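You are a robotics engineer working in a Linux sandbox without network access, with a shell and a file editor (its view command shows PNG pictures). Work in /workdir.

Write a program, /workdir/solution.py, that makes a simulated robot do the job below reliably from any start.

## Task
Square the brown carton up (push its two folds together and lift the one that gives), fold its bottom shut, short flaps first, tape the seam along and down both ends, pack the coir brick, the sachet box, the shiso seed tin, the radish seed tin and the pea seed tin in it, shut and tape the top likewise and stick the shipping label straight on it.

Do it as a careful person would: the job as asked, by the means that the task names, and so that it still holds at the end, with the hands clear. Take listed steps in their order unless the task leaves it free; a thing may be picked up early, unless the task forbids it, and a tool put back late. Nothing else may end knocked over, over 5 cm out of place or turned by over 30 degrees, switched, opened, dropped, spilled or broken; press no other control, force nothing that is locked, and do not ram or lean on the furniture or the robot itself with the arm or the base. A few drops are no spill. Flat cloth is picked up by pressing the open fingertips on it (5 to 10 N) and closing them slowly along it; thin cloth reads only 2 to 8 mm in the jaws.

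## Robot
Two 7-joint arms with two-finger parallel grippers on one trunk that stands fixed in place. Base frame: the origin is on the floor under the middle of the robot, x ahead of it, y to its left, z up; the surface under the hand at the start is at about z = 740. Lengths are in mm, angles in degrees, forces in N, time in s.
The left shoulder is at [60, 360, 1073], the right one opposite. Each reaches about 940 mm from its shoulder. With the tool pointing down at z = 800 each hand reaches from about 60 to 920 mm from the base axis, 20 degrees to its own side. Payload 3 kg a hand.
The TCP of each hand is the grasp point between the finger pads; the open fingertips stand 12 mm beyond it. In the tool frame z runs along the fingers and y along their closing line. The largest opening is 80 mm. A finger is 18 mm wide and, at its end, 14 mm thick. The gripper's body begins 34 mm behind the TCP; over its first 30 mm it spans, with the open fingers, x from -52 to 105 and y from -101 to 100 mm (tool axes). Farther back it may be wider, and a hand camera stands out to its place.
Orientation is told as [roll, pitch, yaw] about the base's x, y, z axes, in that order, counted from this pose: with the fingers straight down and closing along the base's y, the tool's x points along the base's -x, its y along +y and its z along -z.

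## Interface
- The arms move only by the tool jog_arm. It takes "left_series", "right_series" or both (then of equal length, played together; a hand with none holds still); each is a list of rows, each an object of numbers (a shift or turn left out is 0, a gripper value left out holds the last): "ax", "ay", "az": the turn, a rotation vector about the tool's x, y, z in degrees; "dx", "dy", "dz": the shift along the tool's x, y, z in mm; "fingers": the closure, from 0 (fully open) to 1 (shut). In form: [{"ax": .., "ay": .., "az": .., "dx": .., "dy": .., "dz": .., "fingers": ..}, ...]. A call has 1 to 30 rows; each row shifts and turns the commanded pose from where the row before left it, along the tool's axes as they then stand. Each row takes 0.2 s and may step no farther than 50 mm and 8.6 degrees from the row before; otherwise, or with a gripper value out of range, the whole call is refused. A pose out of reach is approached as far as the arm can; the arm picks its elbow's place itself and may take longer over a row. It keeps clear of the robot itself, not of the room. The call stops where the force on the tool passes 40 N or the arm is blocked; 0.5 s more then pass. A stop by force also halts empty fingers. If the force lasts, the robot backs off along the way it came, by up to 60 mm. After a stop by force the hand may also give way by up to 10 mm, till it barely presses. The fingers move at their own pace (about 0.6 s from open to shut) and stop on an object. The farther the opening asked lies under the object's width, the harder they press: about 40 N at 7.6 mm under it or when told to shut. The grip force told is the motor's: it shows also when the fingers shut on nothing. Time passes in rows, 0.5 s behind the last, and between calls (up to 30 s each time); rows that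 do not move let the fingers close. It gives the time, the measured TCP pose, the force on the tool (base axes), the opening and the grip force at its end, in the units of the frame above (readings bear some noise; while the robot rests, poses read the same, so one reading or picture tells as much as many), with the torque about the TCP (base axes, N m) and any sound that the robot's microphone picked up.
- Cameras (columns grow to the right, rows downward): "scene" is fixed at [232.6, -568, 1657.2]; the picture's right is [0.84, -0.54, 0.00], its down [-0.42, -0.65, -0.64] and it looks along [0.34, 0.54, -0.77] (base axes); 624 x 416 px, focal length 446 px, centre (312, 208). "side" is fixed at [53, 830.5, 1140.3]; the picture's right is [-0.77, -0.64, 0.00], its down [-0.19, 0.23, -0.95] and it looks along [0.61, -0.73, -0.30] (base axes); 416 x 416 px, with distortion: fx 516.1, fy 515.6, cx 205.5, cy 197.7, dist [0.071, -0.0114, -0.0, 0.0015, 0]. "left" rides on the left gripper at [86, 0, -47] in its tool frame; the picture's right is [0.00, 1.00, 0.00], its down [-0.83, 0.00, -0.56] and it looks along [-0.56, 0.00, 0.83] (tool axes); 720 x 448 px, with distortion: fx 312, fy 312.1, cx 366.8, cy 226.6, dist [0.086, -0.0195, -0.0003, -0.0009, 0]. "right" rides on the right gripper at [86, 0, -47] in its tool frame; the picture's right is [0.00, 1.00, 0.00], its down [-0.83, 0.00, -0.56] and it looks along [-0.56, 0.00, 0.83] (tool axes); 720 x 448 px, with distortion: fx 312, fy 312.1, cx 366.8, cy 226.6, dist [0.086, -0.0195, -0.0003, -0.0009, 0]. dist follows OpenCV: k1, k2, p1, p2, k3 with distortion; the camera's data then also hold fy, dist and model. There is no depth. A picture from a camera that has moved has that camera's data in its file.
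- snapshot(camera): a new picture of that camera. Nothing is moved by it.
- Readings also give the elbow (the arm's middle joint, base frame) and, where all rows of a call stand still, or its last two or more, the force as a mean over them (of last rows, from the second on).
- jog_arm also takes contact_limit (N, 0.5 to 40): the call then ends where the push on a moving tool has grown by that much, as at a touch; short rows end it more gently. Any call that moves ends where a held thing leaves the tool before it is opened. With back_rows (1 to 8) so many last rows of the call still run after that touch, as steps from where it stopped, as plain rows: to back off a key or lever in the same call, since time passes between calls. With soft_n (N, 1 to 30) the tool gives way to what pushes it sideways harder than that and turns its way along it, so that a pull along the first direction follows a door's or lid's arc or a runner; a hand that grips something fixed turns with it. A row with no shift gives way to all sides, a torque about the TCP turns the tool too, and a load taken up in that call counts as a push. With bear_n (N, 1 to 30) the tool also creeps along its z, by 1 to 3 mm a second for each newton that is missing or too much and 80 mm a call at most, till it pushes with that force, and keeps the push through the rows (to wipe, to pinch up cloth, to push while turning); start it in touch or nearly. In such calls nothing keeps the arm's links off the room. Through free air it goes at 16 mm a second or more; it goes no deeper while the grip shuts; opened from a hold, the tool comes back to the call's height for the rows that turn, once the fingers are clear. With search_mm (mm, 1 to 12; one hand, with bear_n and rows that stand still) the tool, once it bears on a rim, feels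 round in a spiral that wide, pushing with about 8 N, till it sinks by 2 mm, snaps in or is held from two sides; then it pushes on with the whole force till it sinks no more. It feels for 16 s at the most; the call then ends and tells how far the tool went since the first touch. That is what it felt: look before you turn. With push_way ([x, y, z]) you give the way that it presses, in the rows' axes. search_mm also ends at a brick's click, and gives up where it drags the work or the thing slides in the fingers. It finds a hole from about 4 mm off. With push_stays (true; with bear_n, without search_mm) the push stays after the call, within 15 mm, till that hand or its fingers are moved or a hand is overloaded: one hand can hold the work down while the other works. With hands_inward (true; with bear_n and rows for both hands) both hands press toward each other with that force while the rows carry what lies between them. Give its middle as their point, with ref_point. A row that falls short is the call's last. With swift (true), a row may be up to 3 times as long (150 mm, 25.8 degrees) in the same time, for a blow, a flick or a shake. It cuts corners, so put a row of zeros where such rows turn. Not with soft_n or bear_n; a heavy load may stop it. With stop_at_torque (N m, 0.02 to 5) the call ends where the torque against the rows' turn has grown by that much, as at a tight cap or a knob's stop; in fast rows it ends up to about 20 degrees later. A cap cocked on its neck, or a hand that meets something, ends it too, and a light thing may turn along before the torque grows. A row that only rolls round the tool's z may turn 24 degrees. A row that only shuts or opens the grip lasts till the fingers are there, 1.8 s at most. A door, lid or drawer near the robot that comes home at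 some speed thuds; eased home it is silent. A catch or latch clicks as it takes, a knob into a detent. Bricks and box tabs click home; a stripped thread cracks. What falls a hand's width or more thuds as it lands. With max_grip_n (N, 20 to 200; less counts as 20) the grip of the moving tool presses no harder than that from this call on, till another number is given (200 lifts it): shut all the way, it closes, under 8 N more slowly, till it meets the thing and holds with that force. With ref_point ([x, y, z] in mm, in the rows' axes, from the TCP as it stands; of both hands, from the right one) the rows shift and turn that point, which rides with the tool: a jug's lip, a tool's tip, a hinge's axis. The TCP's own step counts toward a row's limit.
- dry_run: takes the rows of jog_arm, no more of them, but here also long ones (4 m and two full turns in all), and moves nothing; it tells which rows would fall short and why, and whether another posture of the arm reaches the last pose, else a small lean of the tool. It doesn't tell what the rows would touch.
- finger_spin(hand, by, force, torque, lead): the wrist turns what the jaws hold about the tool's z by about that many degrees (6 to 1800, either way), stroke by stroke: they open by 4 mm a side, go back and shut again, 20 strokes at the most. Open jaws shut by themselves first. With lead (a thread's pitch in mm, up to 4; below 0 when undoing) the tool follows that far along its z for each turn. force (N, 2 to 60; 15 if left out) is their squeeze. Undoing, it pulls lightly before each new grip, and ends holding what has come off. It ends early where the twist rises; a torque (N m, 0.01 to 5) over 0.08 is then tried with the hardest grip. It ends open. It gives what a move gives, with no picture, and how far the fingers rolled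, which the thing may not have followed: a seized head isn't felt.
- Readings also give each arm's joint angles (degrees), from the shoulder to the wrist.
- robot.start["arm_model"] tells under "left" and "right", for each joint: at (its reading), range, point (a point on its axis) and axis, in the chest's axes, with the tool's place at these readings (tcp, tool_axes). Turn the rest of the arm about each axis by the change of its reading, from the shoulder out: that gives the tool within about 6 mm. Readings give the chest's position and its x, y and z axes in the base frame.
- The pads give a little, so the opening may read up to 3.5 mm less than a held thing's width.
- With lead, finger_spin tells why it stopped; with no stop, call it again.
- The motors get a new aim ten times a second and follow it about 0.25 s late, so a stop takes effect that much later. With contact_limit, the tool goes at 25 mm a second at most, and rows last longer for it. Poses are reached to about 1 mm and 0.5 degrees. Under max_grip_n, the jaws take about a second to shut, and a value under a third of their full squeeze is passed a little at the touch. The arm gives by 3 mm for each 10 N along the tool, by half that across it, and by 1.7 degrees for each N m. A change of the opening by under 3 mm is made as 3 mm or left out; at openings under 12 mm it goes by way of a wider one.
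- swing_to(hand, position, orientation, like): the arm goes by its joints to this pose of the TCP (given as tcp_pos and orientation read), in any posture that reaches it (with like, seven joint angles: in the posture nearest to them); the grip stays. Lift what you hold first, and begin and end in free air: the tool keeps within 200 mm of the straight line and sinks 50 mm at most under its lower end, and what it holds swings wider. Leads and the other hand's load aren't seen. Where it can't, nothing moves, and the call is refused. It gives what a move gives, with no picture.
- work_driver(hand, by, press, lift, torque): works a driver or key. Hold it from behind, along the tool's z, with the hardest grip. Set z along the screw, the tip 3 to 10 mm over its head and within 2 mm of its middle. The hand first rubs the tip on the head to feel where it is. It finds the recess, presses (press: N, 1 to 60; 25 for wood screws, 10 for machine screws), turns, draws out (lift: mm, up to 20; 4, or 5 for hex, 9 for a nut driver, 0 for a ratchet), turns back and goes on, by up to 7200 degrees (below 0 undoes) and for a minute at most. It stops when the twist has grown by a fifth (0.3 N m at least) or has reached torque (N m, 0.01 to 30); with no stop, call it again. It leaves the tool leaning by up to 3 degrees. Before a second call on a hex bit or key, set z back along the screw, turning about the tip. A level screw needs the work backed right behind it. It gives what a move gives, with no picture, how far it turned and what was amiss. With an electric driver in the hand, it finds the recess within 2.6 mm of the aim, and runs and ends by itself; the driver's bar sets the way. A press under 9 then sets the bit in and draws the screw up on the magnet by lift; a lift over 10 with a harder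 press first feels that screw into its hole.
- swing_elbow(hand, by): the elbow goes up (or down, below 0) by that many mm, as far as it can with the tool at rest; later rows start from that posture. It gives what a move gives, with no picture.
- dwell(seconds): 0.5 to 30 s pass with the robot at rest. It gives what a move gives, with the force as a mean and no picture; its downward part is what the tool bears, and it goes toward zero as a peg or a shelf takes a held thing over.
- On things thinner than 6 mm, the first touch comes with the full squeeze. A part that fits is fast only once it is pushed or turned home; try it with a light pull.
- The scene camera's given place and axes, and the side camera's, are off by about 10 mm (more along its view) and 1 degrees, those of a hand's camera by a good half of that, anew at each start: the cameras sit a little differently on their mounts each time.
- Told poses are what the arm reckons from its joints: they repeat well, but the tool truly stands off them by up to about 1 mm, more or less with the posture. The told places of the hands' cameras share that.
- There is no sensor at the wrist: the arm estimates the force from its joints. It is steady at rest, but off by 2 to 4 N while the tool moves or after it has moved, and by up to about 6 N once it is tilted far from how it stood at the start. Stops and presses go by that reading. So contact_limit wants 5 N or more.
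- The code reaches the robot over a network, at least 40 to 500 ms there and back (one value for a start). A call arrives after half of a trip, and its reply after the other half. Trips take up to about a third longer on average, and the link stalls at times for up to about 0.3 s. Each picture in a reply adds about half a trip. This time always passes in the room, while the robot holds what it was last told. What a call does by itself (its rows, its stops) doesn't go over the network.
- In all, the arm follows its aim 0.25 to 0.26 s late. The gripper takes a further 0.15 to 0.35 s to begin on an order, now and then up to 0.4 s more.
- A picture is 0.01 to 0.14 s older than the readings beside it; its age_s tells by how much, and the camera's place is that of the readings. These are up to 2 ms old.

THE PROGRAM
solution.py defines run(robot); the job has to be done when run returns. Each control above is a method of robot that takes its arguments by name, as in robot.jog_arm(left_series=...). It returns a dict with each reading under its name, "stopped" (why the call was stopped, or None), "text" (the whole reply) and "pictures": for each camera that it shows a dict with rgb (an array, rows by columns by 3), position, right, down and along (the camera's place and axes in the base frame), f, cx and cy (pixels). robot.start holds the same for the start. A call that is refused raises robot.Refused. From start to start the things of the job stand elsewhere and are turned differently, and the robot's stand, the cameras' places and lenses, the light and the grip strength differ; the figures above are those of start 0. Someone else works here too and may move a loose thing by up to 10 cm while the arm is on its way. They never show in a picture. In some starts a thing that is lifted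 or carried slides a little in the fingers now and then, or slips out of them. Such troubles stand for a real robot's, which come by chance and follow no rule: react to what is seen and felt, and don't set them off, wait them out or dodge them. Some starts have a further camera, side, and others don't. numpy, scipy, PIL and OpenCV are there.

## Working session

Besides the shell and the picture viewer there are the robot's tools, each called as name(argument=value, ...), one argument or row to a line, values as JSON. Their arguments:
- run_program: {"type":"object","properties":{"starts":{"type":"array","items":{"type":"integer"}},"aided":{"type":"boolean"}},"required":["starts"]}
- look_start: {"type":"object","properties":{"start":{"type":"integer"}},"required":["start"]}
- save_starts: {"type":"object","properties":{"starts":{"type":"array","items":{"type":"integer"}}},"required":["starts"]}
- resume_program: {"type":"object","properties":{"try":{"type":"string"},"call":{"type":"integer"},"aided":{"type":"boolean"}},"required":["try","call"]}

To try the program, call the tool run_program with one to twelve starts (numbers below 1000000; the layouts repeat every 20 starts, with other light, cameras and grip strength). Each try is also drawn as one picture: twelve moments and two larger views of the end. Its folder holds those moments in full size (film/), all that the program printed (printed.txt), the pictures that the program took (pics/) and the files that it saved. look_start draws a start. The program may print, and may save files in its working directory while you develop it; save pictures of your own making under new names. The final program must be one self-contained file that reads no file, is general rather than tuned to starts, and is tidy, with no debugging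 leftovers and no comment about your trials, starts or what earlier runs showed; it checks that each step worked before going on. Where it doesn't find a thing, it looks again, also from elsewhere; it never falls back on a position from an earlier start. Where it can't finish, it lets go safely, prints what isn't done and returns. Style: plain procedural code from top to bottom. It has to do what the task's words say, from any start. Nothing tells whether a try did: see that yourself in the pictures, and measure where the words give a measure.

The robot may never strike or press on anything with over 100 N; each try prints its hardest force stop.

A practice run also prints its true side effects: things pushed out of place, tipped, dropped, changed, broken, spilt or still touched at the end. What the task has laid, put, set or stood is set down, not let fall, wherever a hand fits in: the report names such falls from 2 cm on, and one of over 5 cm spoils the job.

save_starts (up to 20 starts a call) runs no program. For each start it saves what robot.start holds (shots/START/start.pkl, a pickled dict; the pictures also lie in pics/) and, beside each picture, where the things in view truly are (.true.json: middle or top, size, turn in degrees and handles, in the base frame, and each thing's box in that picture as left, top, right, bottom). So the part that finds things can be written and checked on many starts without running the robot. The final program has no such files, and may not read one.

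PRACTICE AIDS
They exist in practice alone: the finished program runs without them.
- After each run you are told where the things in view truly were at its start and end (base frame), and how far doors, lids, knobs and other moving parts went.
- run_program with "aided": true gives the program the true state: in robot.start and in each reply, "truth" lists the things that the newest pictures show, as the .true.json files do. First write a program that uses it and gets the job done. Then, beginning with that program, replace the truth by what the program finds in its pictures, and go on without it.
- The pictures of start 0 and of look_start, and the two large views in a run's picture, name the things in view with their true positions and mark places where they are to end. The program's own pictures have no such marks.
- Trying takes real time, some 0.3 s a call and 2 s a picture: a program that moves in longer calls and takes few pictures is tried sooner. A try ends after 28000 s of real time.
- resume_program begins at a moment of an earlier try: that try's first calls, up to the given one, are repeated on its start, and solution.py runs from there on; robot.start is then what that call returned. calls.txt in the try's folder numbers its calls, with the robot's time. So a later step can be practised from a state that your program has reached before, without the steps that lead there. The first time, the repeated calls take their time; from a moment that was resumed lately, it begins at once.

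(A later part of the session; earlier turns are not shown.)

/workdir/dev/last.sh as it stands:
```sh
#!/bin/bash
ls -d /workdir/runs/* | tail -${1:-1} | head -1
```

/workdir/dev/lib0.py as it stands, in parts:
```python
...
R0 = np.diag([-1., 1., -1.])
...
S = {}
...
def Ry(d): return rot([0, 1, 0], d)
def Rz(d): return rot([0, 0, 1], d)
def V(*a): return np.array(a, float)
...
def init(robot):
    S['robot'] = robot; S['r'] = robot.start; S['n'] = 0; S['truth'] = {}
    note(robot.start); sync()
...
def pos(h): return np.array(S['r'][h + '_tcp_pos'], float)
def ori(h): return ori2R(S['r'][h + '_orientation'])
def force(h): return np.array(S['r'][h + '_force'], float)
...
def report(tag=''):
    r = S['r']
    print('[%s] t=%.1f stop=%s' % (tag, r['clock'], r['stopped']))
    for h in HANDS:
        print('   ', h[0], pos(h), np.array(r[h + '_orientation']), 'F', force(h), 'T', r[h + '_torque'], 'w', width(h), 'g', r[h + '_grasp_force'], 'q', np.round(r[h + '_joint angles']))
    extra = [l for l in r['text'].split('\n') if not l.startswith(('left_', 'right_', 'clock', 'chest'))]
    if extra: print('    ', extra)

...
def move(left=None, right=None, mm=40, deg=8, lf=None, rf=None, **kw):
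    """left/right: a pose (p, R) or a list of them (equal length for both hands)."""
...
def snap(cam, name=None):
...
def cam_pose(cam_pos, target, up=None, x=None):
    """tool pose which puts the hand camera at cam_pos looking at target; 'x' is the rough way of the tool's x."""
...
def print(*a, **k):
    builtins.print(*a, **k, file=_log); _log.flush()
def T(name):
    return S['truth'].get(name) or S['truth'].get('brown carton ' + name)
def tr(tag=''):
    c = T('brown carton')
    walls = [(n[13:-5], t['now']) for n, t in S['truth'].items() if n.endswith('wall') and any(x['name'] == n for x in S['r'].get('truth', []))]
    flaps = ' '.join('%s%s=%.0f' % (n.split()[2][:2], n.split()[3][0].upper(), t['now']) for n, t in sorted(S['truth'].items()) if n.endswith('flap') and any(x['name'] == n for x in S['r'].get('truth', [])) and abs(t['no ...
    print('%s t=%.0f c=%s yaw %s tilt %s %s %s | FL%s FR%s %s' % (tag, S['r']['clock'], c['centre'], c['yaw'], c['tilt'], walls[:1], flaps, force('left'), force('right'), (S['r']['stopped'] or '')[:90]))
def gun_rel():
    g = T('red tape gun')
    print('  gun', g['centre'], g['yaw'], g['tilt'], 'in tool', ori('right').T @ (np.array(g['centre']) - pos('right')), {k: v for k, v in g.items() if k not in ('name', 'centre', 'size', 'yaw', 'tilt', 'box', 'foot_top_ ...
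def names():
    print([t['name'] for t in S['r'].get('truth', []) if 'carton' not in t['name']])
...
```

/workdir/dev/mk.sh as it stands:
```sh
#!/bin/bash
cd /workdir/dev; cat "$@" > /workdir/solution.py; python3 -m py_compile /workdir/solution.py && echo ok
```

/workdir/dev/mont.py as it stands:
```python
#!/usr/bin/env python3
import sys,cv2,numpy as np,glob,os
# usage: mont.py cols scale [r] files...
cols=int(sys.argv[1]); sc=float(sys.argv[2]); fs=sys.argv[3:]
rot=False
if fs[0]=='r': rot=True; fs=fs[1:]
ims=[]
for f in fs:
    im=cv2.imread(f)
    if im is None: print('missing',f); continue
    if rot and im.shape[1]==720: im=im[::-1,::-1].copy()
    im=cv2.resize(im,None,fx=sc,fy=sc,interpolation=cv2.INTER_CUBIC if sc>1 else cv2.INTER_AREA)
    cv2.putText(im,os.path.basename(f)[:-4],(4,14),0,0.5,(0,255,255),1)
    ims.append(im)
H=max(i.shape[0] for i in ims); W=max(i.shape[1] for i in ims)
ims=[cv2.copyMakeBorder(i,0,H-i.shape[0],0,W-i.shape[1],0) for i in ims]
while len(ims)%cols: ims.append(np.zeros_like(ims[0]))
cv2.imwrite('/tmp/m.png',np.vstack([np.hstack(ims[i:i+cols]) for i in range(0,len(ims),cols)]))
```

View /workdir/start0/pics/000_scene.png

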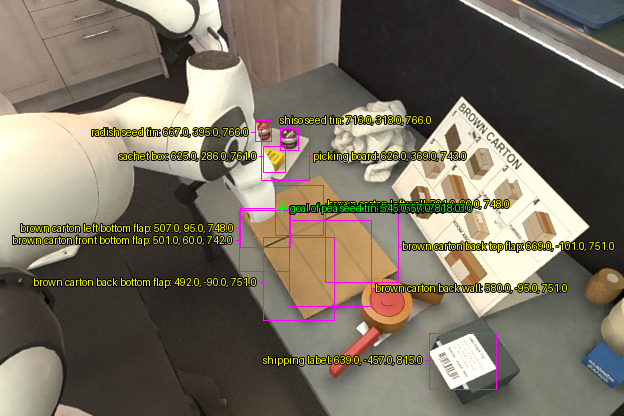

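```bash
cd /workdir/runs/011_start16; ls; cat log.txt; cat calls.txt; ../../dev/mont.py 2 1 g0.png g2.png g3.png g4.png; cat ../../dev/e5.py; cat ../../dev/e4.py
```

```text
calls.txt
film
film.png
g0.pkl
g0.png
g1.pkl
g1.png
g2.pkl
g2.png
g3.pkl
g3.png
g4.pkl
g4.png
log.txt
pics
printed.txt
solution.py
[] t=6.7 stop=None
    l [486.7 426.9 997.3] [0.1 0.  0. ] F [0.  0.3 0.8] T [-0.05, 0.01, 0.07] w 79.9 g 0.1 q [-11. -14.   2. 146.   0.  48.  -9.]
    r [ 546.2 -279.   889.8] [  -0.1   26.1 -170. ] F [-0.3  1.1  0.6] T [-0.05, 0.1, -0.19] w 48.1 g 0.1 q [   7.    8.   -5.  152.  -33.   -7. -153.]
     ["right joints allow a turn about the tool's z of: [360.0, -90.0]"]
[at] t=8.5  r [ 546.8 -279.4  789.3] [  -0.1   26.1 -170.2] F[-0.3  0.6  1.2] T[0.0, 0.17, 0.08] w48.1 g0
[at] t=10.2  r [ 546.8 -279.3  769.4] [  -0.1   26.1 -170.1] F[0.2 0.3 0.9] T[-0.03, 0.3, -0.05] w48.1 g0
[grip] t=13.1  r [ 546.7 -279.3  769.5] [  -0.1   26.1 -170. ] F[0.1 1.  0.9] T[-0.1, 0.29, 0.01] w21.9 g20
  gun [605.0, -251.0, 769.0] 10.0 0 in tool [ 55.8 -17.7  27.9] {'handles': [[516.0, -285.0, 769.0]]}
[lift] t=16.7  r [ 546.4 -279.1  798.9] [   0.2   25.9 -170. ] F[-0.6  0.6 -3.4] T[-0.05, 0.43, -0.11] w21.9 g20
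  gun [605.0, -251.0, 797.0] 10.0 1 in tool [ 55.5 -17.6  29. ] {'handles': [[516.0, -284.0, 799.0]]}
[lift] t=21.1  r [ 486.  -280.  1019.2] [   0.2   25.9 -170. ] F[ 0.   0.2 -3.6] T[0.11, 0.43, -0.11] w21.9 g20
  gun [545.0, -252.0, 1017.0] 10.0 1 in tool [ 55.7 -17.4  29.4] {'handles': [[456.0, -285.0, 1019.0]]}
[upright] t=28.5 stop=None
    l [568.9 142.  881.2] [179.8  82.  -81.3] F [-0.5  0.3  1.3] T [0.28, -0.02, 0.54] w 79.9 g 0.1 q [-13.  38.  14. 126.  97.  87.  16.]
    r [ 651.2  -60.4 1033.1] [ -0.4 -63.9  90.4] F [-0.4  0.  -2.5] T [-0.05, 0.22, -0.1] w 21.9 g 20.2 q [  28.   20.  -16.  109.   81.   67. -123.]
     ["left joints allow a turn about the tool's z of: [220.0, -100.0]", "right joints allow a turn about the tool's z of: [240.0, -80.0]"]
  gun [669.0, -59.0, 970.0] 87.0 91 in tool [ 56.1 -17.6  29. ] {'handles': [[651.0, -61.0, 1063.0]]}
  gun [669.0, -59.0, 970.0] 87.0 91 in tool [ 56.1 -17.6  29. ] {'handles': [[651.0, -61.0, 1063.0]]}
1 3.3 s jog_arm
2 6.7 s jog_arm
3 8.5 s jog_arm
4 10.2 s jog_arm
5 11.8 s jog_arm
6 13.1 s jog_arm
7 13.4 s snapshot
8 15.2 s jog_arm
9 16.7 s jog_arm
10 19.6 s jog_arm
11 21.1 s jog_arm
12 21.5 s snapshot
13 27.0 s jog_arm
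14 28.5 s jog_arm
15 28.9 s snapshot
16 29.5 s snapshot
17 30.1 s snapshot
def run(robot):
    init(robot)
    c = T('brown carton')
    C = Rz(c['yaw'] + 90); o = V(c['centre'][0], c['centre'][1], 740)
    W = lambda x, y, z: o + C @ V(x, y, z)
    RL = C @ Rz(-90) @ R0; RR = C @ Rx(-3) @ Rz(90) @ R0
    move(left=(W(0, 130, 160), RL), right=(W(0, -274, 160), RR), lf=0.4, rf=0.4); report()
    move(left=(W(0, 130, 14), RL), right=(W(0, -274, 15), RR), mm=25); brief('down')
    snap('scene')
    move(left=(W(0, 114, 14), RL), right=(W(0, -263, 15), RR), mm=3); tr('pushed')
    last = 0
    for th, sq in ((5, 5), (12, 4), (20, 2), (30, 0), (40, 0), (50, 0)):
        pts = [(W(0, -110 + 220 * np.cos(np.radians(a)) + 9 - sq, 220 * np.sin(np.radians(a)) + 14 - a / 5), RL) for a in np.linspace(last, th, 4)[1:]]
        last = th
        move(left=pts, mm=6); tr('th %d' % th)
    snap('side', 'side1'); snap('right', 'r1'); snap('left', 'l1'); snap('scene', 'a0')
    for k in range(6):
        shift(right=C @ V(0, -4, 0)); tr('back')
    for k in range(4):
        shift(left=C @ V(0, 10, 0)); tr('back')
    robot.dwell(seconds=10); snap('scene', 'b2'); tr()
def run(robot):
    init(robot)
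    P = V(480, 150, 1000)
    move(left=(P, R0), right=cam_pose(P + V(0, -330, 50), P + V(0, 0, 50), x=[0, 0, 1]), lf=0.5); report()
    snap('right', 'h0'); pickle.dump((pos('left'), ori('left')), open('h0p.pkl', 'wb'))
    go('left', P, Rz(-90) @ R0); snap('right', 'h1'); pickle.dump((pos('left'), ori('left')), open('h1p.pkl', 'wb'))
    go('left', P, Rz(0) @ R0)
    go('left', P, Rz(90) @ R0, f=1); snap('right', 'h2'); pickle.dump((pos('left'), ori('left')), open('h2p.pkl', 'wb'))
    report()
```

View /tmp/m.png

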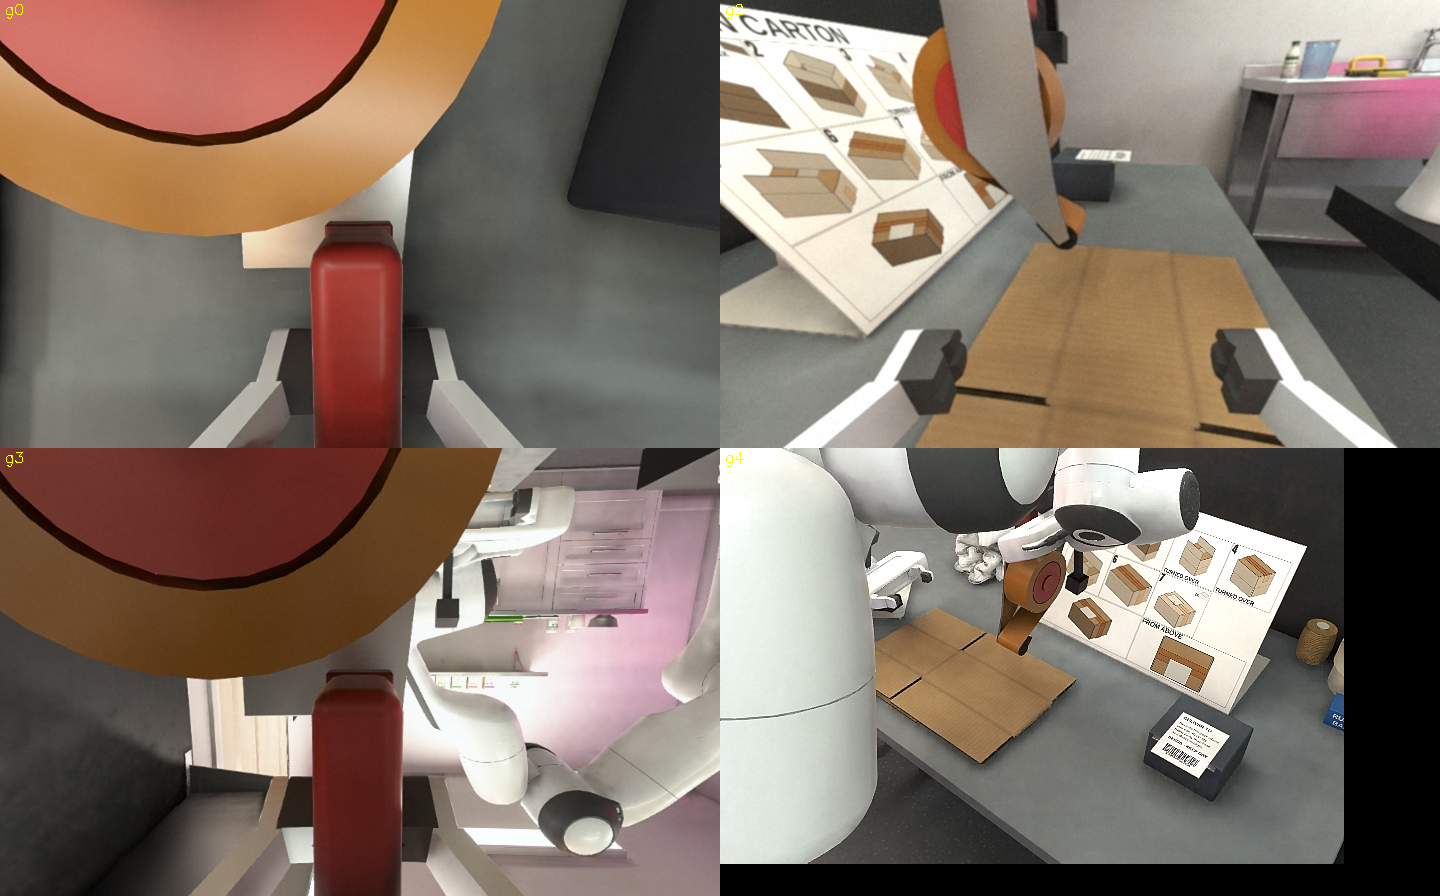

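```bash
cd /workdir/dev; cat > gun0.py <<'EOF'
GX, LEAN = -62, 26
GRIP_R = Ry(-LEAN) @ Rz(180) @ R0     # tool axes in the gun's frame
GRIP_P = V(GX, -18, 0)
ROLLER = V(141, -50, 0)
Gv = np.column_stack([V(0, 0, -1), V(1, 0, 0), V(0, -1, 0)])
def gun_pose(roller, lean):
    G = Ry(-lean) @ Gv
    return (roller + G @ (GRIP_P - ROLLER), G @ GRIP_R)
def roller_now():
    G = ori('right') @ GRIP_R.T
    return pos('right') + G @ (ROLLER - GRIP_P)
def gb(tag):
    r = S['r']
    extra = [l for l in r['text'].split('\n') if not l.startswith(('left_', 'right_', 'clock', 'chest', 'left joints', 'right joints'))]
    g = T('red tape gun')
    print(tag, 't=%.0f' % r['clock'], 'roller', roller_now(), 'F', force('right'), 'T', np.round(r['right_torque'], 2).tolist(), 'gun', g and ori('right').T @ (np.array(g['centre']) - pos('right')), r['stopped'] or '', extra or '')
EOF
cat > e8.py <<'EOF'
def run(robot):
    init(robot)
    print([ (t['name'], t.get('centre'), t.get('yaw')) for t in S['r']['truth'] if 'flap' not in t['name']])
    move(right=gun_pose(V(620, -60, 780), 0), left=cam_pose(V(560, 130, 900), V(590, -60, 770), x=[0, 0, 1])); gb('above')
    snap('left', 'a0'); snap('scene')
    for z in (770, 765, 762, 759, 756):
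        move(right=gun_pose(V(620, -60, z), 0), mm=3); gb('z %d' % z)
    snap('left', 'a1')
    for x in range(610, 510, -10):
        move(right=gun_pose(V(x, -60, 756), 0), mm=5); gb('x %d' % x); tr()
        if x in (590, 550): snap('left', 'a%d' % x); snap('scene')
    snap('left', 'a2'); snap('scene', 's2'); names()
    for k in range(1, 6):
        move(right=gun_pose(V(520 - 8 * k, -60, 756 + 8 * k), 0), mm=5); gb('up %d' % k); tr()
    snap('left', 'a3'); snap('scene', 's3'); names()
EOF
./mk.sh lib0.py gun0.py e8.py
```

```text
ok
```

resume_program(
  try="011_start16",
  call=17,
  aided=true,
)

```text
start 16: the program ran to its end; ended at 64 s after 32 calls; force stops 0; side effects: kit gun is still touched; picture: runs/012_start16/film.png
truly, at the start (base frame, mm): brown carton middle [560.0, 105.0, 742.0], turned -90.0 degrees; coir brick middle [514.0, 429.0, 763.0], turned 44.0 degrees; brown carton inside top [515.0, 105.0, 818.0], turned -90.0 degrees; sachet box middle [606.0, 323.0, 761.0], turned 37.0 degrees; shiso seed tin middle [691.0, 368.0, 766.0], turned 33.0 degrees; radish seed tin middle [631.0, 438.0, 766.0], turned 43.0 degrees; pea seed tin middle [571.0, 507.0, 766.0], turned 53.0 degrees; shipping label middle [622.0, -400.0, 815.0], turned -90.0 degrees; brown carton back bottom flap middle [471.0, -45.0, 751.0], turned to 0.0 degrees (shut 90.0, open 0.0); brown carton right bottom flap middle [475.0, -80.0, 744.0], turned to -0.0 degrees (shut 90.0, open 0.0); brown carton back wall middle [560.0, -45.0, 751.0], turned to 178.0 degrees (shut 90.0, open 0.0); brown carton right wall middle [560.0, -80.0, 744.0], turned to 2.0 degrees (shut 90.0, open 0.0); picking board middle [595.0, 406.0, 743.0], turned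 41.0 degrees; brown carton back top flap middle [649.0, -45.0, 751.0], turned to 0.0 degrees (shut 90.0, open 0.0); brown carton right top flap middle [645.0, -80.0, 744.0], turned to -0.0 degrees (shut 90.0, open 0.0); brown carton front bottom flap middle [471.0, 105.0, 742.0], turned to 0.0 degrees (shut 90.0, open 0.0)
truly, at the end (base frame, mm): brown carton middle [560.0, 105.0, 742.0], turned -90.0 degrees; coir brick middle [514.0, 429.0, 763.0], turned 44.0 degrees; brown carton inside top [515.0, 105.0, 818.0], turned -90.0 degrees; sachet box middle [606.0, 323.0, 761.0], turned 37.0 degrees; shiso seed tin middle [691.0, 368.0, 766.0], turned 33.0 degrees; radish seed tin middle [631.0, 438.0, 766.0], turned 43.0 degrees; pea seed tin middle [571.0, 507.0, 766.0], turned 53.0 degrees; shipping label middle [622.0, -400.0, 815.0], turned -90.0 degrees; brown carton left wall middle [560.0, 140.0, 748.0], turned to 2.0 degrees (shut 90.0, open 0.0); red tape gun middle [528.0, -59.0, 937.0], turned 110.0 degrees; brown carton front top flap middle [649.0, 105.0, 742.0], turned to -0.0 degrees (shut 90.0, open 0.0); brown carton left top flap middle [645.0, 140.0, 748.0], turned to 0.0 degrees (shut 90.0, open 0.0); brown carton front bottom flap middle [471.0, 105.0, 742.0], turned to -0.0 degrees (shut 90.0, open 0.0); brown carton left bottom flap middle [475.0, 140.0, 748.0], turned to 0.0 degrees (shut 90.0, open 0.0); brown carton back wall middle [560.0, -45.0, 751.0], turned to 178.0 degrees (shut 90.0, open 0.0); brown carton back top flap middle [649.0, -45.0, 751.0], turned to 0.3 degrees (shut 90.0, open 0.0)
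truly, parts that move: brown carton back bottom flap turns from 90 (shut) to 0 (open) degrees: 0 at the start, 0 to 0 on the way, 0 at the end; brown carton right bottom flap turns from 90 (shut) to 0 (open) degrees: -0 at the start, -0 to -0 on the way, -0 at the end; brown carton back wall turns from 90 (shut) to 0 (open) degrees: 178 at the start, 178 to 178 on the way, 178 at the end; brown carton right wall turns from 90 (shut) to 0 (open) degrees: 2 at the start, 2 to 2 on the way, 2 at the end; brown carton back top flap turns from 90 (shut) to 0 (open) degrees: 0 at the start, 0 to 0.4 on the way, 0.3 at the end; brown carton right top flap turns from 90 (shut) to 0 (open) degrees: -0 at the start, -0 to -0 on the way, -0 at the end; brown carton front bottom flap turns from 90 (shut) to 0 (open) degrees: 0 at the start, 0 to 0 on the way, -0 at the end; brown carton left wall turns from 90 (shut) to 0 (open) degrees: 2 at the start, 2 to 2 on the way, 2 at the end
```

```bash
cd /workdir/runs/012_start16; cat log.txt; ../../dev/mont.py 2 1 a0.png a1.png a590.png a550.png a2.png a3.png
```

```text
[('brown carton', [560.0, 105.0, 742.0], -90.0), ('coir brick', [514.0, 429.0, 763.0], 44.0), ('brown carton inside', None, -90.0), ('sachet box', [606.0, 323.0, 761.0], 37.0), ('shiso seed tin', [691.0, 368.0, 766.0], 33.0), ('radish seed tin', [631.0, 438.0, 766.0], 43.0), ('pea seed tin', [571.0, 507.0, 766.0], 53.0), ('shipping label', [622.0, -400.0, 815.0], -90.0), ('red tape gun', [669.0, -59.0, 970.0], 87.0), ('brown carton left wall', [560.0, 140.0, 748.0], None), ('brown carton back wall', [560.0, -45.0, 751.0], None)]
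above t=32 roller [620.4 -60.3 780. ] F [-0.2  0.  -1.1] T [-0.21, 0.27, -0.07] gun [ 56.1 -16.8  28.8]  
z 770 t=34 roller [619.6 -60.4 770.7] F [ 0.2 -0.3 -2.6] T [0.02, 0.27, 0.07] gun [ 56.5 -17.   29.1]  
z 765 t=36 roller [619.7 -59.7 766.1] F [-0.7 -0.7 -1.8] T [-0.01, 0.24, 0.07] gun [ 55.8 -16.9  29.1]  
z 762 t=37 roller [619.5 -60.3 764.4] F [ 0.1 -0.9  4.2] T [-0.06, 0.33, 0.1] gun [ 56.3 -16.9  28.9]  
z 759 t=38 roller [619.6 -60.7 764.2] F [ 0.2 -1.6  9. ] T [0.0, 0.41, 0.08] gun [ 55.7 -16.6  29.3]  
z 756 t=39 roller [619.8 -60.6 764. ] F [ 0.5 -2.1 15. ] T [-0.05, 0.53, 0.09] gun [ 55.5 -17.2  29.2]  
x 610 t=41 roller [610.2 -59.1 764. ] F [ 1.7  0.1 16.3] T [0.09, 0.52, -0.02] gun [ 55.8 -17.2  28.7]  
 t=41 c=[560.0, 105.0, 746.0] yaw -90.0 tilt 2 [('left', 2.0)]  | FL[1.  1.2 0.6] FR[ 1.7  0.1 16.3] 
x 600 t=42 roller [600.3 -58.6 764.1] F [ 1.7 -0.9 15.4] T [0.11, 0.64, 0.05] gun [ 55.7 -16.9  29.2]  
 t=42 c=[560.0, 105.0, 746.0] yaw -90.0 tilt 2 [('left', 2.0)]  | FL[0.8 1.2 0.7] FR[ 1.7 -0.9 15.4] 
x 590 t=43 roller [590.3 -58.6 764.1] F [ 2.1 -0.6 16.1] T [0.15, 0.56, 0.0] gun [ 55.7 -17.1  29.2]  
 t=43 c=[560.0, 105.0, 746.0] yaw -90.0 tilt 2 [('left', 2.0)]  | FL[1.  1.1 0.6] FR[ 2.1 -0.6 16.1] 
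x 580 t=46 roller [580.6 -58.7 764.1] F [ 1.7 -0.9 16.7] T [0.17, 0.46, -0.06] gun [ 55.6 -16.8  29.3]  
 t=46 c=[560.0, 105.0, 746.0] yaw -90.0 tilt 2 [('left', 2.0)]  | FL[1.  1.1 0.7] FR[ 1.7 -0.9 16.7] 
x 570 t=47 roller [569.7 -59.1 764. ] F [ 1.7 -0.8 14.4] T [0.14, 0.47, -0.04] gun [ 55.5 -17.5  29.3]  
 t=47 c=[560.0, 105.0, 746.0] yaw -90.0 tilt 2 [('left', 2.0)]  | FL[1.3 1.  1. ] FR[ 1.7 -0.8 14.4] 
x 560 t=48 roller [560.9 -58.8 764.1] F [ 2.3 -0.7 15.4] T [-0.02, 0.6, 0.03] gun [ 55.8 -16.5  29.2]  
 t=48 c=[560.0, 105.0, 746.0] yaw -90.0 tilt 2 [('left', 2.0)]  | FL[1.3 0.9 0.9] FR[ 2.3 -0.7 15.4] 
x 550 t=50 roller [550.9 -58.6 764.2] F [ 2.4 -0.9 15. ] T [0.04, 0.61, 0.1] gun [ 55.8 -16.5  29.3]  
 t=50 c=[560.0, 105.0, 746.0] yaw -90.0 tilt 2 [('left', 2.0)]  | FL[1.1 1.2 0.5] FR[ 2.4 -0.9 15. ] 
x 540 t=52 roller [540.9 -59.  764.1] F [ 1.8 -0.8 15.5] T [0.0, 0.53, -0.05] gun [ 55.9 -17.3  28.7]  
 t=52 c=[560.0, 105.0, 746.0] yaw -90.0 tilt 2 [('left', 2.0)]  | FL[1.1 1.1 0.6] FR[ 1.8 -0.8 15.5] 
x 530 t=53 roller [530.5 -58.6 764.1] F [ 2.6 -1.5 14.9] T [0.18, 0.59, 0.0] gun [ 55.8 -16.9  29.3]  
 t=53 c=[560.0, 105.0, 746.0] yaw -90.0 tilt 2 [('left', 2.0)]  | FL[1.2 1.1 0.6] FR[ 2.6 -1.5 14.9] 
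x 520 t=55 roller [520.6 -58.4 764. ] F [ 1.8 -1.6 14.8] T [0.19, 0.42, -0.09] gun [ 55.8 -16.8  29. ]  
 t=55 c=[560.0, 105.0, 746.0] yaw -90.0 tilt 2 [('left', 2.0)]  | FL[1.2 1.  0.6] FR[ 1.8 -1.6 14.8] 
['coir brick', 'sachet box', 'shiso seed tin', 'radish seed tin', 'pea seed tin', 'shipping label', 'red tape gun']
up 1 t=57 roller [510.5 -60.3 764.4] F [ 0.8  0.6 -0.3] T [-0.1, 0.26, -0.01] gun [ 56.3 -16.9  28.9]  
 t=57 c=[560.0, 105.0, 746.0] yaw -90.0 tilt 2 [('left', 2.0)]  | FL[1.1 1.2 0.6] FR[ 0.8  0.6 -0.3] 
up 2 t=59 roller [503.9 -59.9 772.8] F [-0.1  0.2 -2.2] T [-0.17, 0.31, -0.2] gun [ 55.6 -16.9  29.2]  
 t=59 c=[560.0, 105.0, 742.0] yaw -90.0 tilt 0 [('left', 2.0)]  | FL[1.1 1.2 0.5] FR[-0.1  0.2 -2.2] 
up 3 t=60 roller [495.2 -60.4 780.7] F [-0.3 -0.3 -2.5] T [-0.04, 0.23, -0.11] gun [ 56.5 -16.4  29.1]  
 t=60 c=[560.0, 105.0, 742.0] yaw -90.0 tilt 0 [('left', 2.0)]  | FL[1.1 0.9 0.5] FR[-0.3 -0.3 -2.5] 
up 4 t=62 roller [487.1 -60.3 789. ] F [ 0.1  0.3 -2. ] T [-0.17, 0.05, -0.1] gun [ 56.  -16.7  28.8]  
 t=62 c=[560.0, 105.0, 742.0] yaw -90.0 tilt 0 [('left', 2.0)]  | FL[1.2 1.  0.5] FR[ 0.1  0.3 -2. ] 
up 5 t=63 roller [479.  -60.  796.9] F [-0.5  0.5 -1.5] T [-0.19, 0.23, -0.19] gun [ 55.5 -16.6  29.3]  
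 t=63 c=[560.0, 105.0, 742.0] yaw -90.0 tilt 0 [('left', 2.0)]  | FL[1.1 0.9 0.7] FR[-0.5  0.5 -1.5] 
['coir brick', 'sachet box', 'shiso seed tin', 'radish seed tin', 'pea seed tin', 'shipping label', 'red tape gun']
```

View /tmp/m.png

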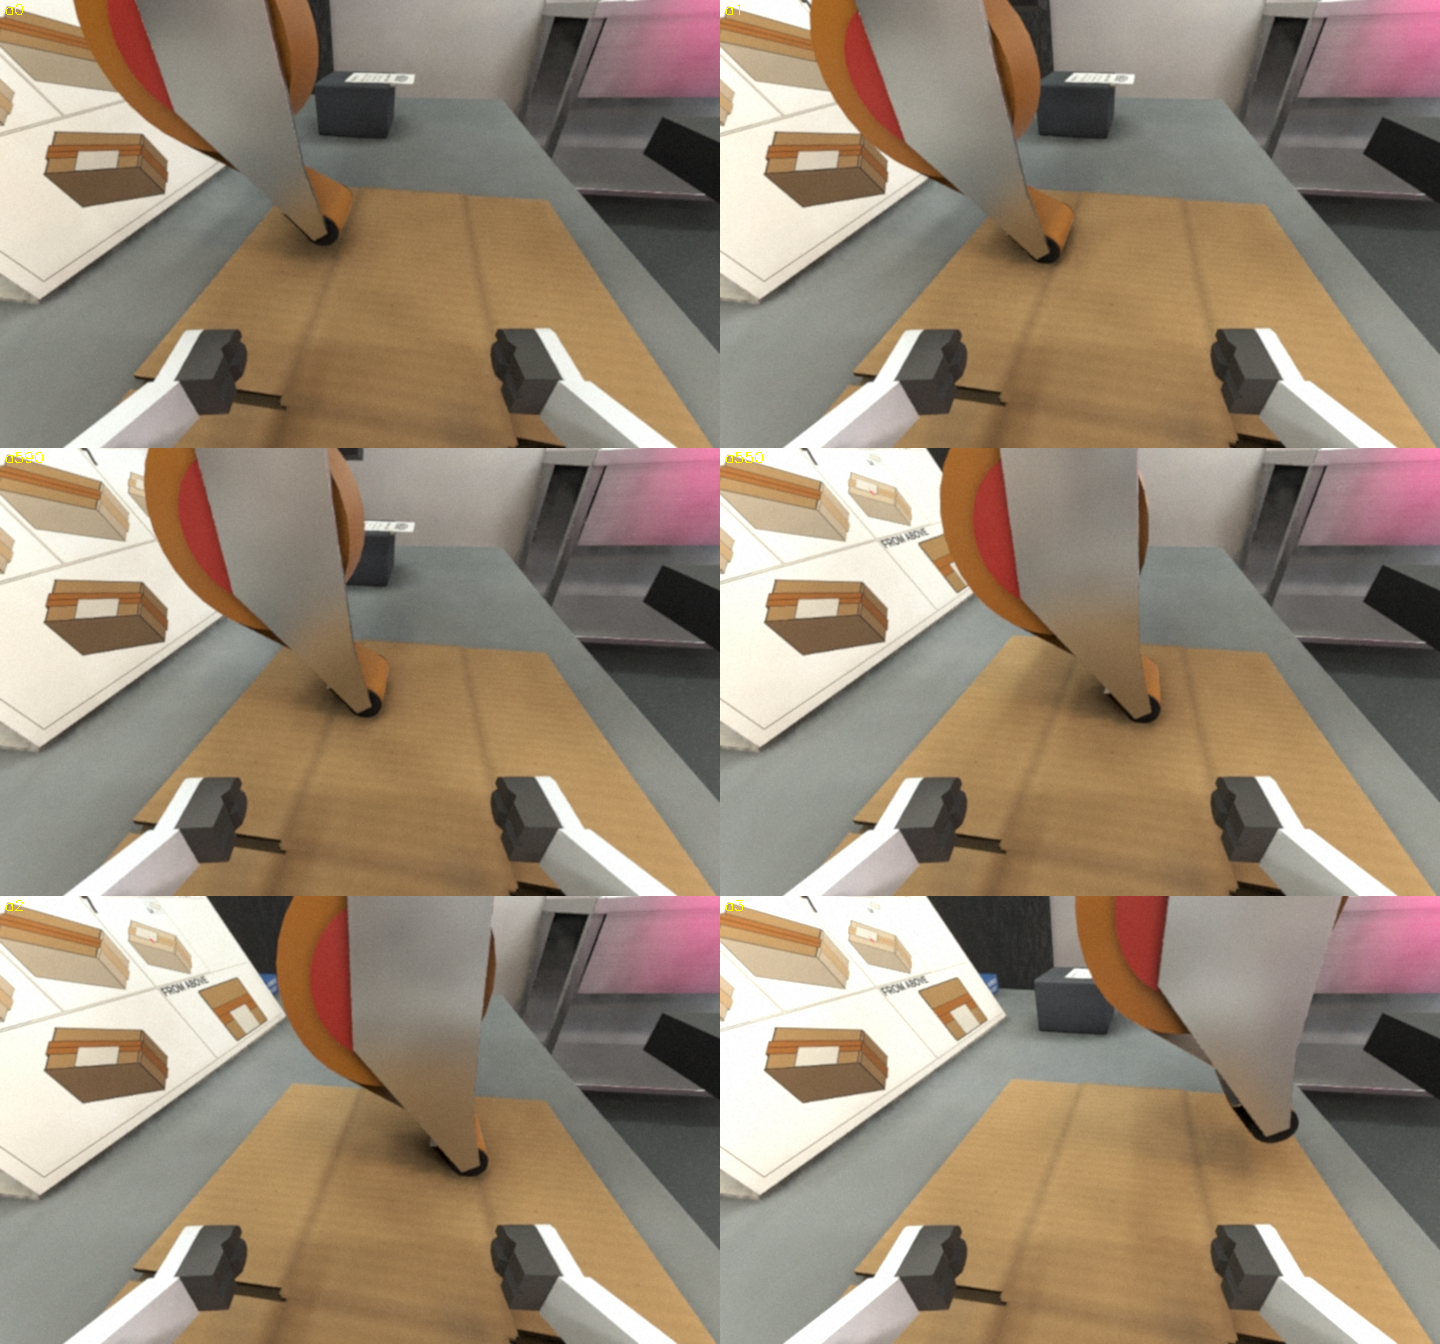

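```bash
cd /workdir/dev; cat > e9.py <<'EOF'
def run(robot):
    init(robot)
    move(left=cam_pose(V(560, 130, 900), V(590, -60, 770), x=[0, 0, 1]), right=gun_pose(V(640, -60, 800), 0))
    for lean in (-20, 25, 50):
        move(right=gun_pose(V(640, -60, 790), lean)); gb('above %d' % lean); report()
        snap('left', 'b%d_0' % lean)
        for z in (766, 763, 760, 757):
            move(right=gun_pose(V(640, -60, z), lean), mm=3); gb('z %d' % z)
        for x in range(620, 550, -20):
            move(right=gun_pose(V(x, -60, 757), lean), mm=5); gb('x %d' % x)
        snap('left', 'b%d_1' % lean)
        move(right=gun_pose(V(550, -60, 790), lean), mm=5); gb('up')
        snap('left', 'b%d_2' % lean); gun_rel()
EOF
./mk.sh lib0.py gun0.py e9.py
```

```text
ok
```

resume_program(
  try="011_start16",
  call=17,
  aided=true,
)

```text
start 16: the program ran to its end; ended at 87 s after 40 calls; force stops 0; side effects: kit gun is still touched; picture: runs/013_start16/film.png
truly, at the start (base frame, mm): brown carton middle [560.0, 105.0, 742.0], turned -90.0 degrees; coir brick middle [514.0, 429.0, 763.0], turned 44.0 degrees; brown carton inside top [515.0, 105.0, 818.0], turned -90.0 degrees; sachet box middle [606.0, 323.0, 761.0], turned 37.0 degrees; shiso seed tin middle [691.0, 368.0, 766.0], turned 33.0 degrees; radish seed tin middle [631.0, 438.0, 766.0], turned 43.0 degrees; pea seed tin middle [571.0, 507.0, 766.0], turned 53.0 degrees; shipping label middle [622.0, -400.0, 815.0], turned -90.0 degrees; brown carton back bottom flap middle [471.0, -45.0, 751.0], turned to 0.0 degrees (shut 90.0, open 0.0); brown carton right bottom flap middle [475.0, -80.0, 744.0], turned to -0.0 degrees (shut 90.0, open 0.0); brown carton back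 wall middle [560.0, -45.0, 751.0], turned to 178.0 degrees (shut 90.0, open 0.0); brown carton right wall middle [560.0, -80.0, 744.0], turned to 2.0 degrees (shut 90.0, open 0.0); picking board middle [595.0, 406.0, 743.0], turned 41.0 degrees; brown carton back top flap middle [649.0, -45.0, 751.0], turned to 0.0 degrees (shut 90.0, open 0.0); brown carton right top flap middle [645.0, -80.0, 744.0], turned to -0.0 degrees (shut 90.0, open 0.0); brown carton front bottom flap middle [471.0, 105.0, 742.0], turned to 0.0 degrees (shut 90.0, open 0.0)
truly, at the end (base frame, mm): brown carton middle [560.0, 105.0, 742.0], turned -90.0 degrees; coir brick middle [514.0, 429.0, 763.0], turned 44.0 degrees; brown carton inside top [515.0, 105.0, 819.0], turned -90.0 degrees; sachet box middle [606.0, 323.0, 761.0], turned 37.0 degrees; shiso seed tin middle [691.0, 368.0, 766.0], turned 33.0 degrees; radish seed tin middle [631.0, 438.0, 766.0], turned 43.0 degrees; pea seed tin middle [571.0, 507.0, 766.0], turned 53.0 degrees; shipping label middle [622.0, -400.0, 815.0], turned -90.0 degrees; brown carton left wall middle [560.0, 140.0, 748.0], turned to 2.0 degrees (shut 90.0, open 0.0); red tape gun middle [474.0, -59.0, 920.0], turned 1.0 degrees; brown carton front top flap middle [649.0, 105.0, 742.0], turned to -0.0 degrees (shut 90.0, open 0.0); brown carton left top flap middle [645.0, 140.0, 748.0], turned to 0.0 degrees (shut 90.0, open 0.0); brown carton front bottom flap middle [471.0, 105.0, 742.0], turned to -0.0 degrees (shut 90.0, open 0.0); brown carton left bottom flap middle [475.0, 140.0, 748.0], turned to 0.0 degrees (shut 90.0, open 0.0); brown carton back wall middle [560.0, -45.0, 751.0], turned to 178.0 degrees (shut 90.0, open 0.0); brown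 carton back top flap middle [649.0, -45.0, 751.0], turned to 0.4 degrees (shut 90.0, open 0.0)
truly, parts that move: brown carton back bottom flap turns from 90 (shut) to 0 (open) degrees: 0 at the start, 0 to 0 on the way, 0 at the end; brown carton right bottom flap turns from 90 (shut) to 0 (open) degrees: -0 at the start, -0 to -0 on the way, -0 at the end; brown carton back wall turns from 90 (shut) to 0 (open) degrees: 178 at the start, 178 to 178 on the way, 178 at the end; brown carton right wall turns from 90 (shut) to 0 (open) degrees: 2 at the start, 2 to 2 on the way, 2 at the end; brown carton back top flap turns from 90 (shut) to 0 (open) degrees: 0 at the start, 0 to 0.4 on the way, 0.4 at the end; brown carton right top flap turns from 90 (shut) to 0 (open) degrees: -0 at the start, -0 to -0 on the way, -0 at the end; brown carton front bottom flap turns from 90 (shut) to 0 (open) degrees: 0 at the start, 0 to 0 on the way, -0 at the end; brown carton left wall turns from 90 (shut) to 0 (open) degrees: 2 at the start, 2 to 2 on the way, 2 at the end
```

```bash
cd $(/workdir/dev/last.sh); cat log.txt; ../../dev/mont.py 3 0.7 b-20_?.png b25_?.png b50_?.png
```

```text
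above -20 t=33 roller [639.6 -60.2 791.2] F [-1.6  0.  -2.1] T [-0.06, 0.13, -0.2] gun [ 55.9 -17.3  28.5]  
[] t=33.3 stop=None
    l [567.1  82.8 814.5] [ 127.2   89.9 -133.9] F [0.7 0.1 1.1] T [0.31, -0.02, 0.1] w 79.9 g 0.1 q [ -6.  45.  15. 121. 101.  76.  13.]
    r [739.3 -60.  970.9] [ 39.7 -57.5  54.9] F [-1.6  0.  -2.1] T [-0.06, 0.13, -0.2] w 21.9 g 19.5 q [  20.   45.  -14.   79.   78.   81. -100.]
     ["right joints allow a turn about the tool's z of: [210.0, -110.0]"]
z 766 t=36 roller [639.5 -61.1 767. ] F [-0.6 -0.2 -1.5] T [-0.15, 0.14, 0.01] gun [ 56.2 -17.5  29.5]  
z 763 t=37 roller [639.2 -60.2 764.5] F [-0.6  0.5  0.9] T [-0.28, 0.18, -0.11] gun [ 55.9 -17.5  28.8]  
z 760 t=38 roller [638.  -60.2 764. ] F [0.1 0.  4. ] T [-0.23, 0.47, -0.11] gun [ 56.7 -17.1  29.2]  
z 757 t=40 roller [636.6 -60.5 762.4] F [ 1.  -0.6  7.6] T [-0.15, 0.88, -0.04] gun [ 56.3 -16.3  29.5]  
x 620 t=41 roller [616.4 -60.7 761.8] F [ 0.9 -0.3  4.4] T [0.22, 0.67, -0.01] gun [ 55.7 -16.2  29.2]  
x 600 t=43 roller [596.5 -61.4 761.8] F [1.7 0.2 3.4] T [0.33, 0.87, 0.06] gun [ 55.9 -16.2  29.1]  
x 580 t=45 roller [577.  -60.9 761.6] F [1.1 0.3 3.2] T [-0.03, 0.71, 0.08] gun [ 55.8 -16.1  29.4]  
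x 560 t=46 roller [557.  -61.1 761.5] F [1.3 0.3 3.1] T [0.08, 0.61, -0.05] gun [ 56.  -16.1  28.9]  
up t=49 roller [549.9 -61.  792. ] F [-0.8 -0.1 -2.9] T [-0.04, 0.12, -0.16] gun [ 55.5 -16.9  29.2]  
  gun [644.0, -59.0, 907.0] 177.0 91 in tool [ 55.5 -16.9  29.2] {'handles': [[660.0, -61.0, 1000.0]]}
above 25 t=52 roller [638.2 -62.7 791.6] F [-0.4  0.2 -1.2] T [-0.22, 0.52, -0.18] gun [ 56.2 -17.4  29.6]  
[] t=52.2 stop=None
    l [567.   82.7 814.4] [ 127.4   89.9 -133.7] F [1.  0.5 0.8] T [0.24, -0.14, 0.13] w 79.9 g 0.0 q [ -6.  45.  15. 121. 101.  76.  13.]
    r [582.8 -61.8 989.5] [-45.9 -54.6 130.3] F [-0.4  0.2 -1.2] T [-0.22, 0.52, -0.18] w 21.9 g 20.3 q [  29.   11.  -10.  128.   98.   54. -162.]
     ["right joints allow a turn about the tool's z of: [280.0, -40.0]"]
z 766 t=55 roller [638.8 -60.  767.5] F [-1.   0.  -1.3] T [-0.11, 0.36, -0.12] gun [ 55.7 -16.7  29.3]  
z 763 t=56 roller [639.5 -61.4 765.2] F [-0.4  1.3 -0.6] T [-0.12, 0.49, -0.16] gun [ 55.5 -16.4  28.7]  
z 760 t=57 roller [640.6 -60.6 764.6] F [-0.1  0.9  5.3] T [-0.03, 0.3, -0.07] gun [ 55.9 -17.1  29.6]  
z 757 t=58 roller [642.1 -60.2 764.6] F [-0.6  0.5 10.4] T [-0.05, 0.14, -0.09] gun [ 55.8 -16.9  29.1]  
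x 620 t=60 roller [625.6 -60.4 764.3] F [ 0.5 -0.1  7.6] T [0.05, -0.37, -0.17] gun [ 55.3 -17.4  29.3]  
x 600 t=62 roller [605.4 -59.7 764.3] F [1.1 0.  7.3] T [-0.06, -0.53, -0.09] gun [ 56.  -18.2  28.9]  
x 580 t=64 roller [585.7 -59.9 764.1] F [ 1.5 -0.2  7.4] T [0.03, -0.43, -0.01] gun [ 55.8 -18.3  28.9]  
x 560 t=65 roller [565.9 -59.8 764.4] F [1.  0.1 7.4] T [0.04, -0.35, -0.03] gun [ 56.  -18.   28.9]  
up t=68 roller [549.1 -59.6 791.6] F [ 0.1  0.5 -2.7] T [-0.13, 0.51, -0.1] gun [ 56.3 -17.2  29.1]  
  gun [535.0, -58.0, 939.0] 3.0 91 in tool [ 56.3 -17.2  29.1] {'handles': [[480.0, -60.0, 1017.0]]}
above 50 t=70 roller [639.5 -60.6 792.1] F [-1.1  1.4 -1.8] T [-0.08, 0.7, -0.14] gun [ 56.5 -16.5  29. ]  
[] t=70.4 stop=None
    l [567.   82.8 814.5] [ 129.    89.9 -132.1] F [1.2 0.2 0.7] T [0.27, -0.12, 0.06] w 79.9 g 0.1 q [ -6.  45.  15. 121. 101.  76.  13.]
    r [504.8 -60.  947.3] [-69.8 -35.4 147.2] F [-1.1  1.4 -1.8] T [-0.08, 0.7, -0.14] w 21.9 g 20.1 q [  30.    7.   -7.  144.  123.   56. -207.]
     ["right joints allow a turn about the tool's z of: [320.0, 0.0]"]
z 766 t=73 roller [639.3 -60.1 768.7] F [-0.6  0.8 -2.1] T [-0.2, 0.68, -0.18] gun [ 56.2 -16.9  29.5]  
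z 763 t=74 roller [640.  -59.8 766.8] F [-0.7  0.7 -1.2] T [-0.11, 0.55, -0.18] gun [ 56.  -17.   29.2]  
z 760 t=76 roller [641.4 -59.6 765.1] F [0.  0.8 1.6] T [-0.08, 0.2, -0.14] gun [ 55.7 -17.1  29. ]  
z 757 t=76 roller [642.7 -60.7 764.2] F [0.5 1.1 4.9] T [-0.12, -0.05, -0.1] gun [ 55.8 -17.   29.3]  
x 620 t=78 roller [622.2 -60.8 764.2] F [-0.2  1.7  3.9] T [-0.23, -0.24, -0.23] gun [ 56.1 -16.9  29.2]  
x 600 t=80 roller [602.5 -61.1 764. ] F [0.3 0.8 3.7] T [-0.04, -0.33, 0.04] gun [ 55.9 -17.4  29.3]  
x 580 t=82 roller [582.8 -60.6 763.8] F [0.2 0.9 4.7] T [-0.18, -0.25, -0.11] gun [ 55.6 -17.1  28.9]  
x 560 t=84 roller [563.6 -60.7 764. ] F [1.5 2.6 2.7] T [-0.19, -0.24, -0.12] gun [ 55.9 -17.3  29. ]  
up t=86 roller [549.8 -61.1 792. ] F [-1.   1.1 -2.3] T [-0.22, 0.62, -0.19] gun [ 56.  -16.4  29.4]  
  gun [474.0, -59.0, 920.0] 1.0 91 in tool [ 55.4 -17.1  29.1] {'handles': [[392.0, -60.0, 967.0]]}
```

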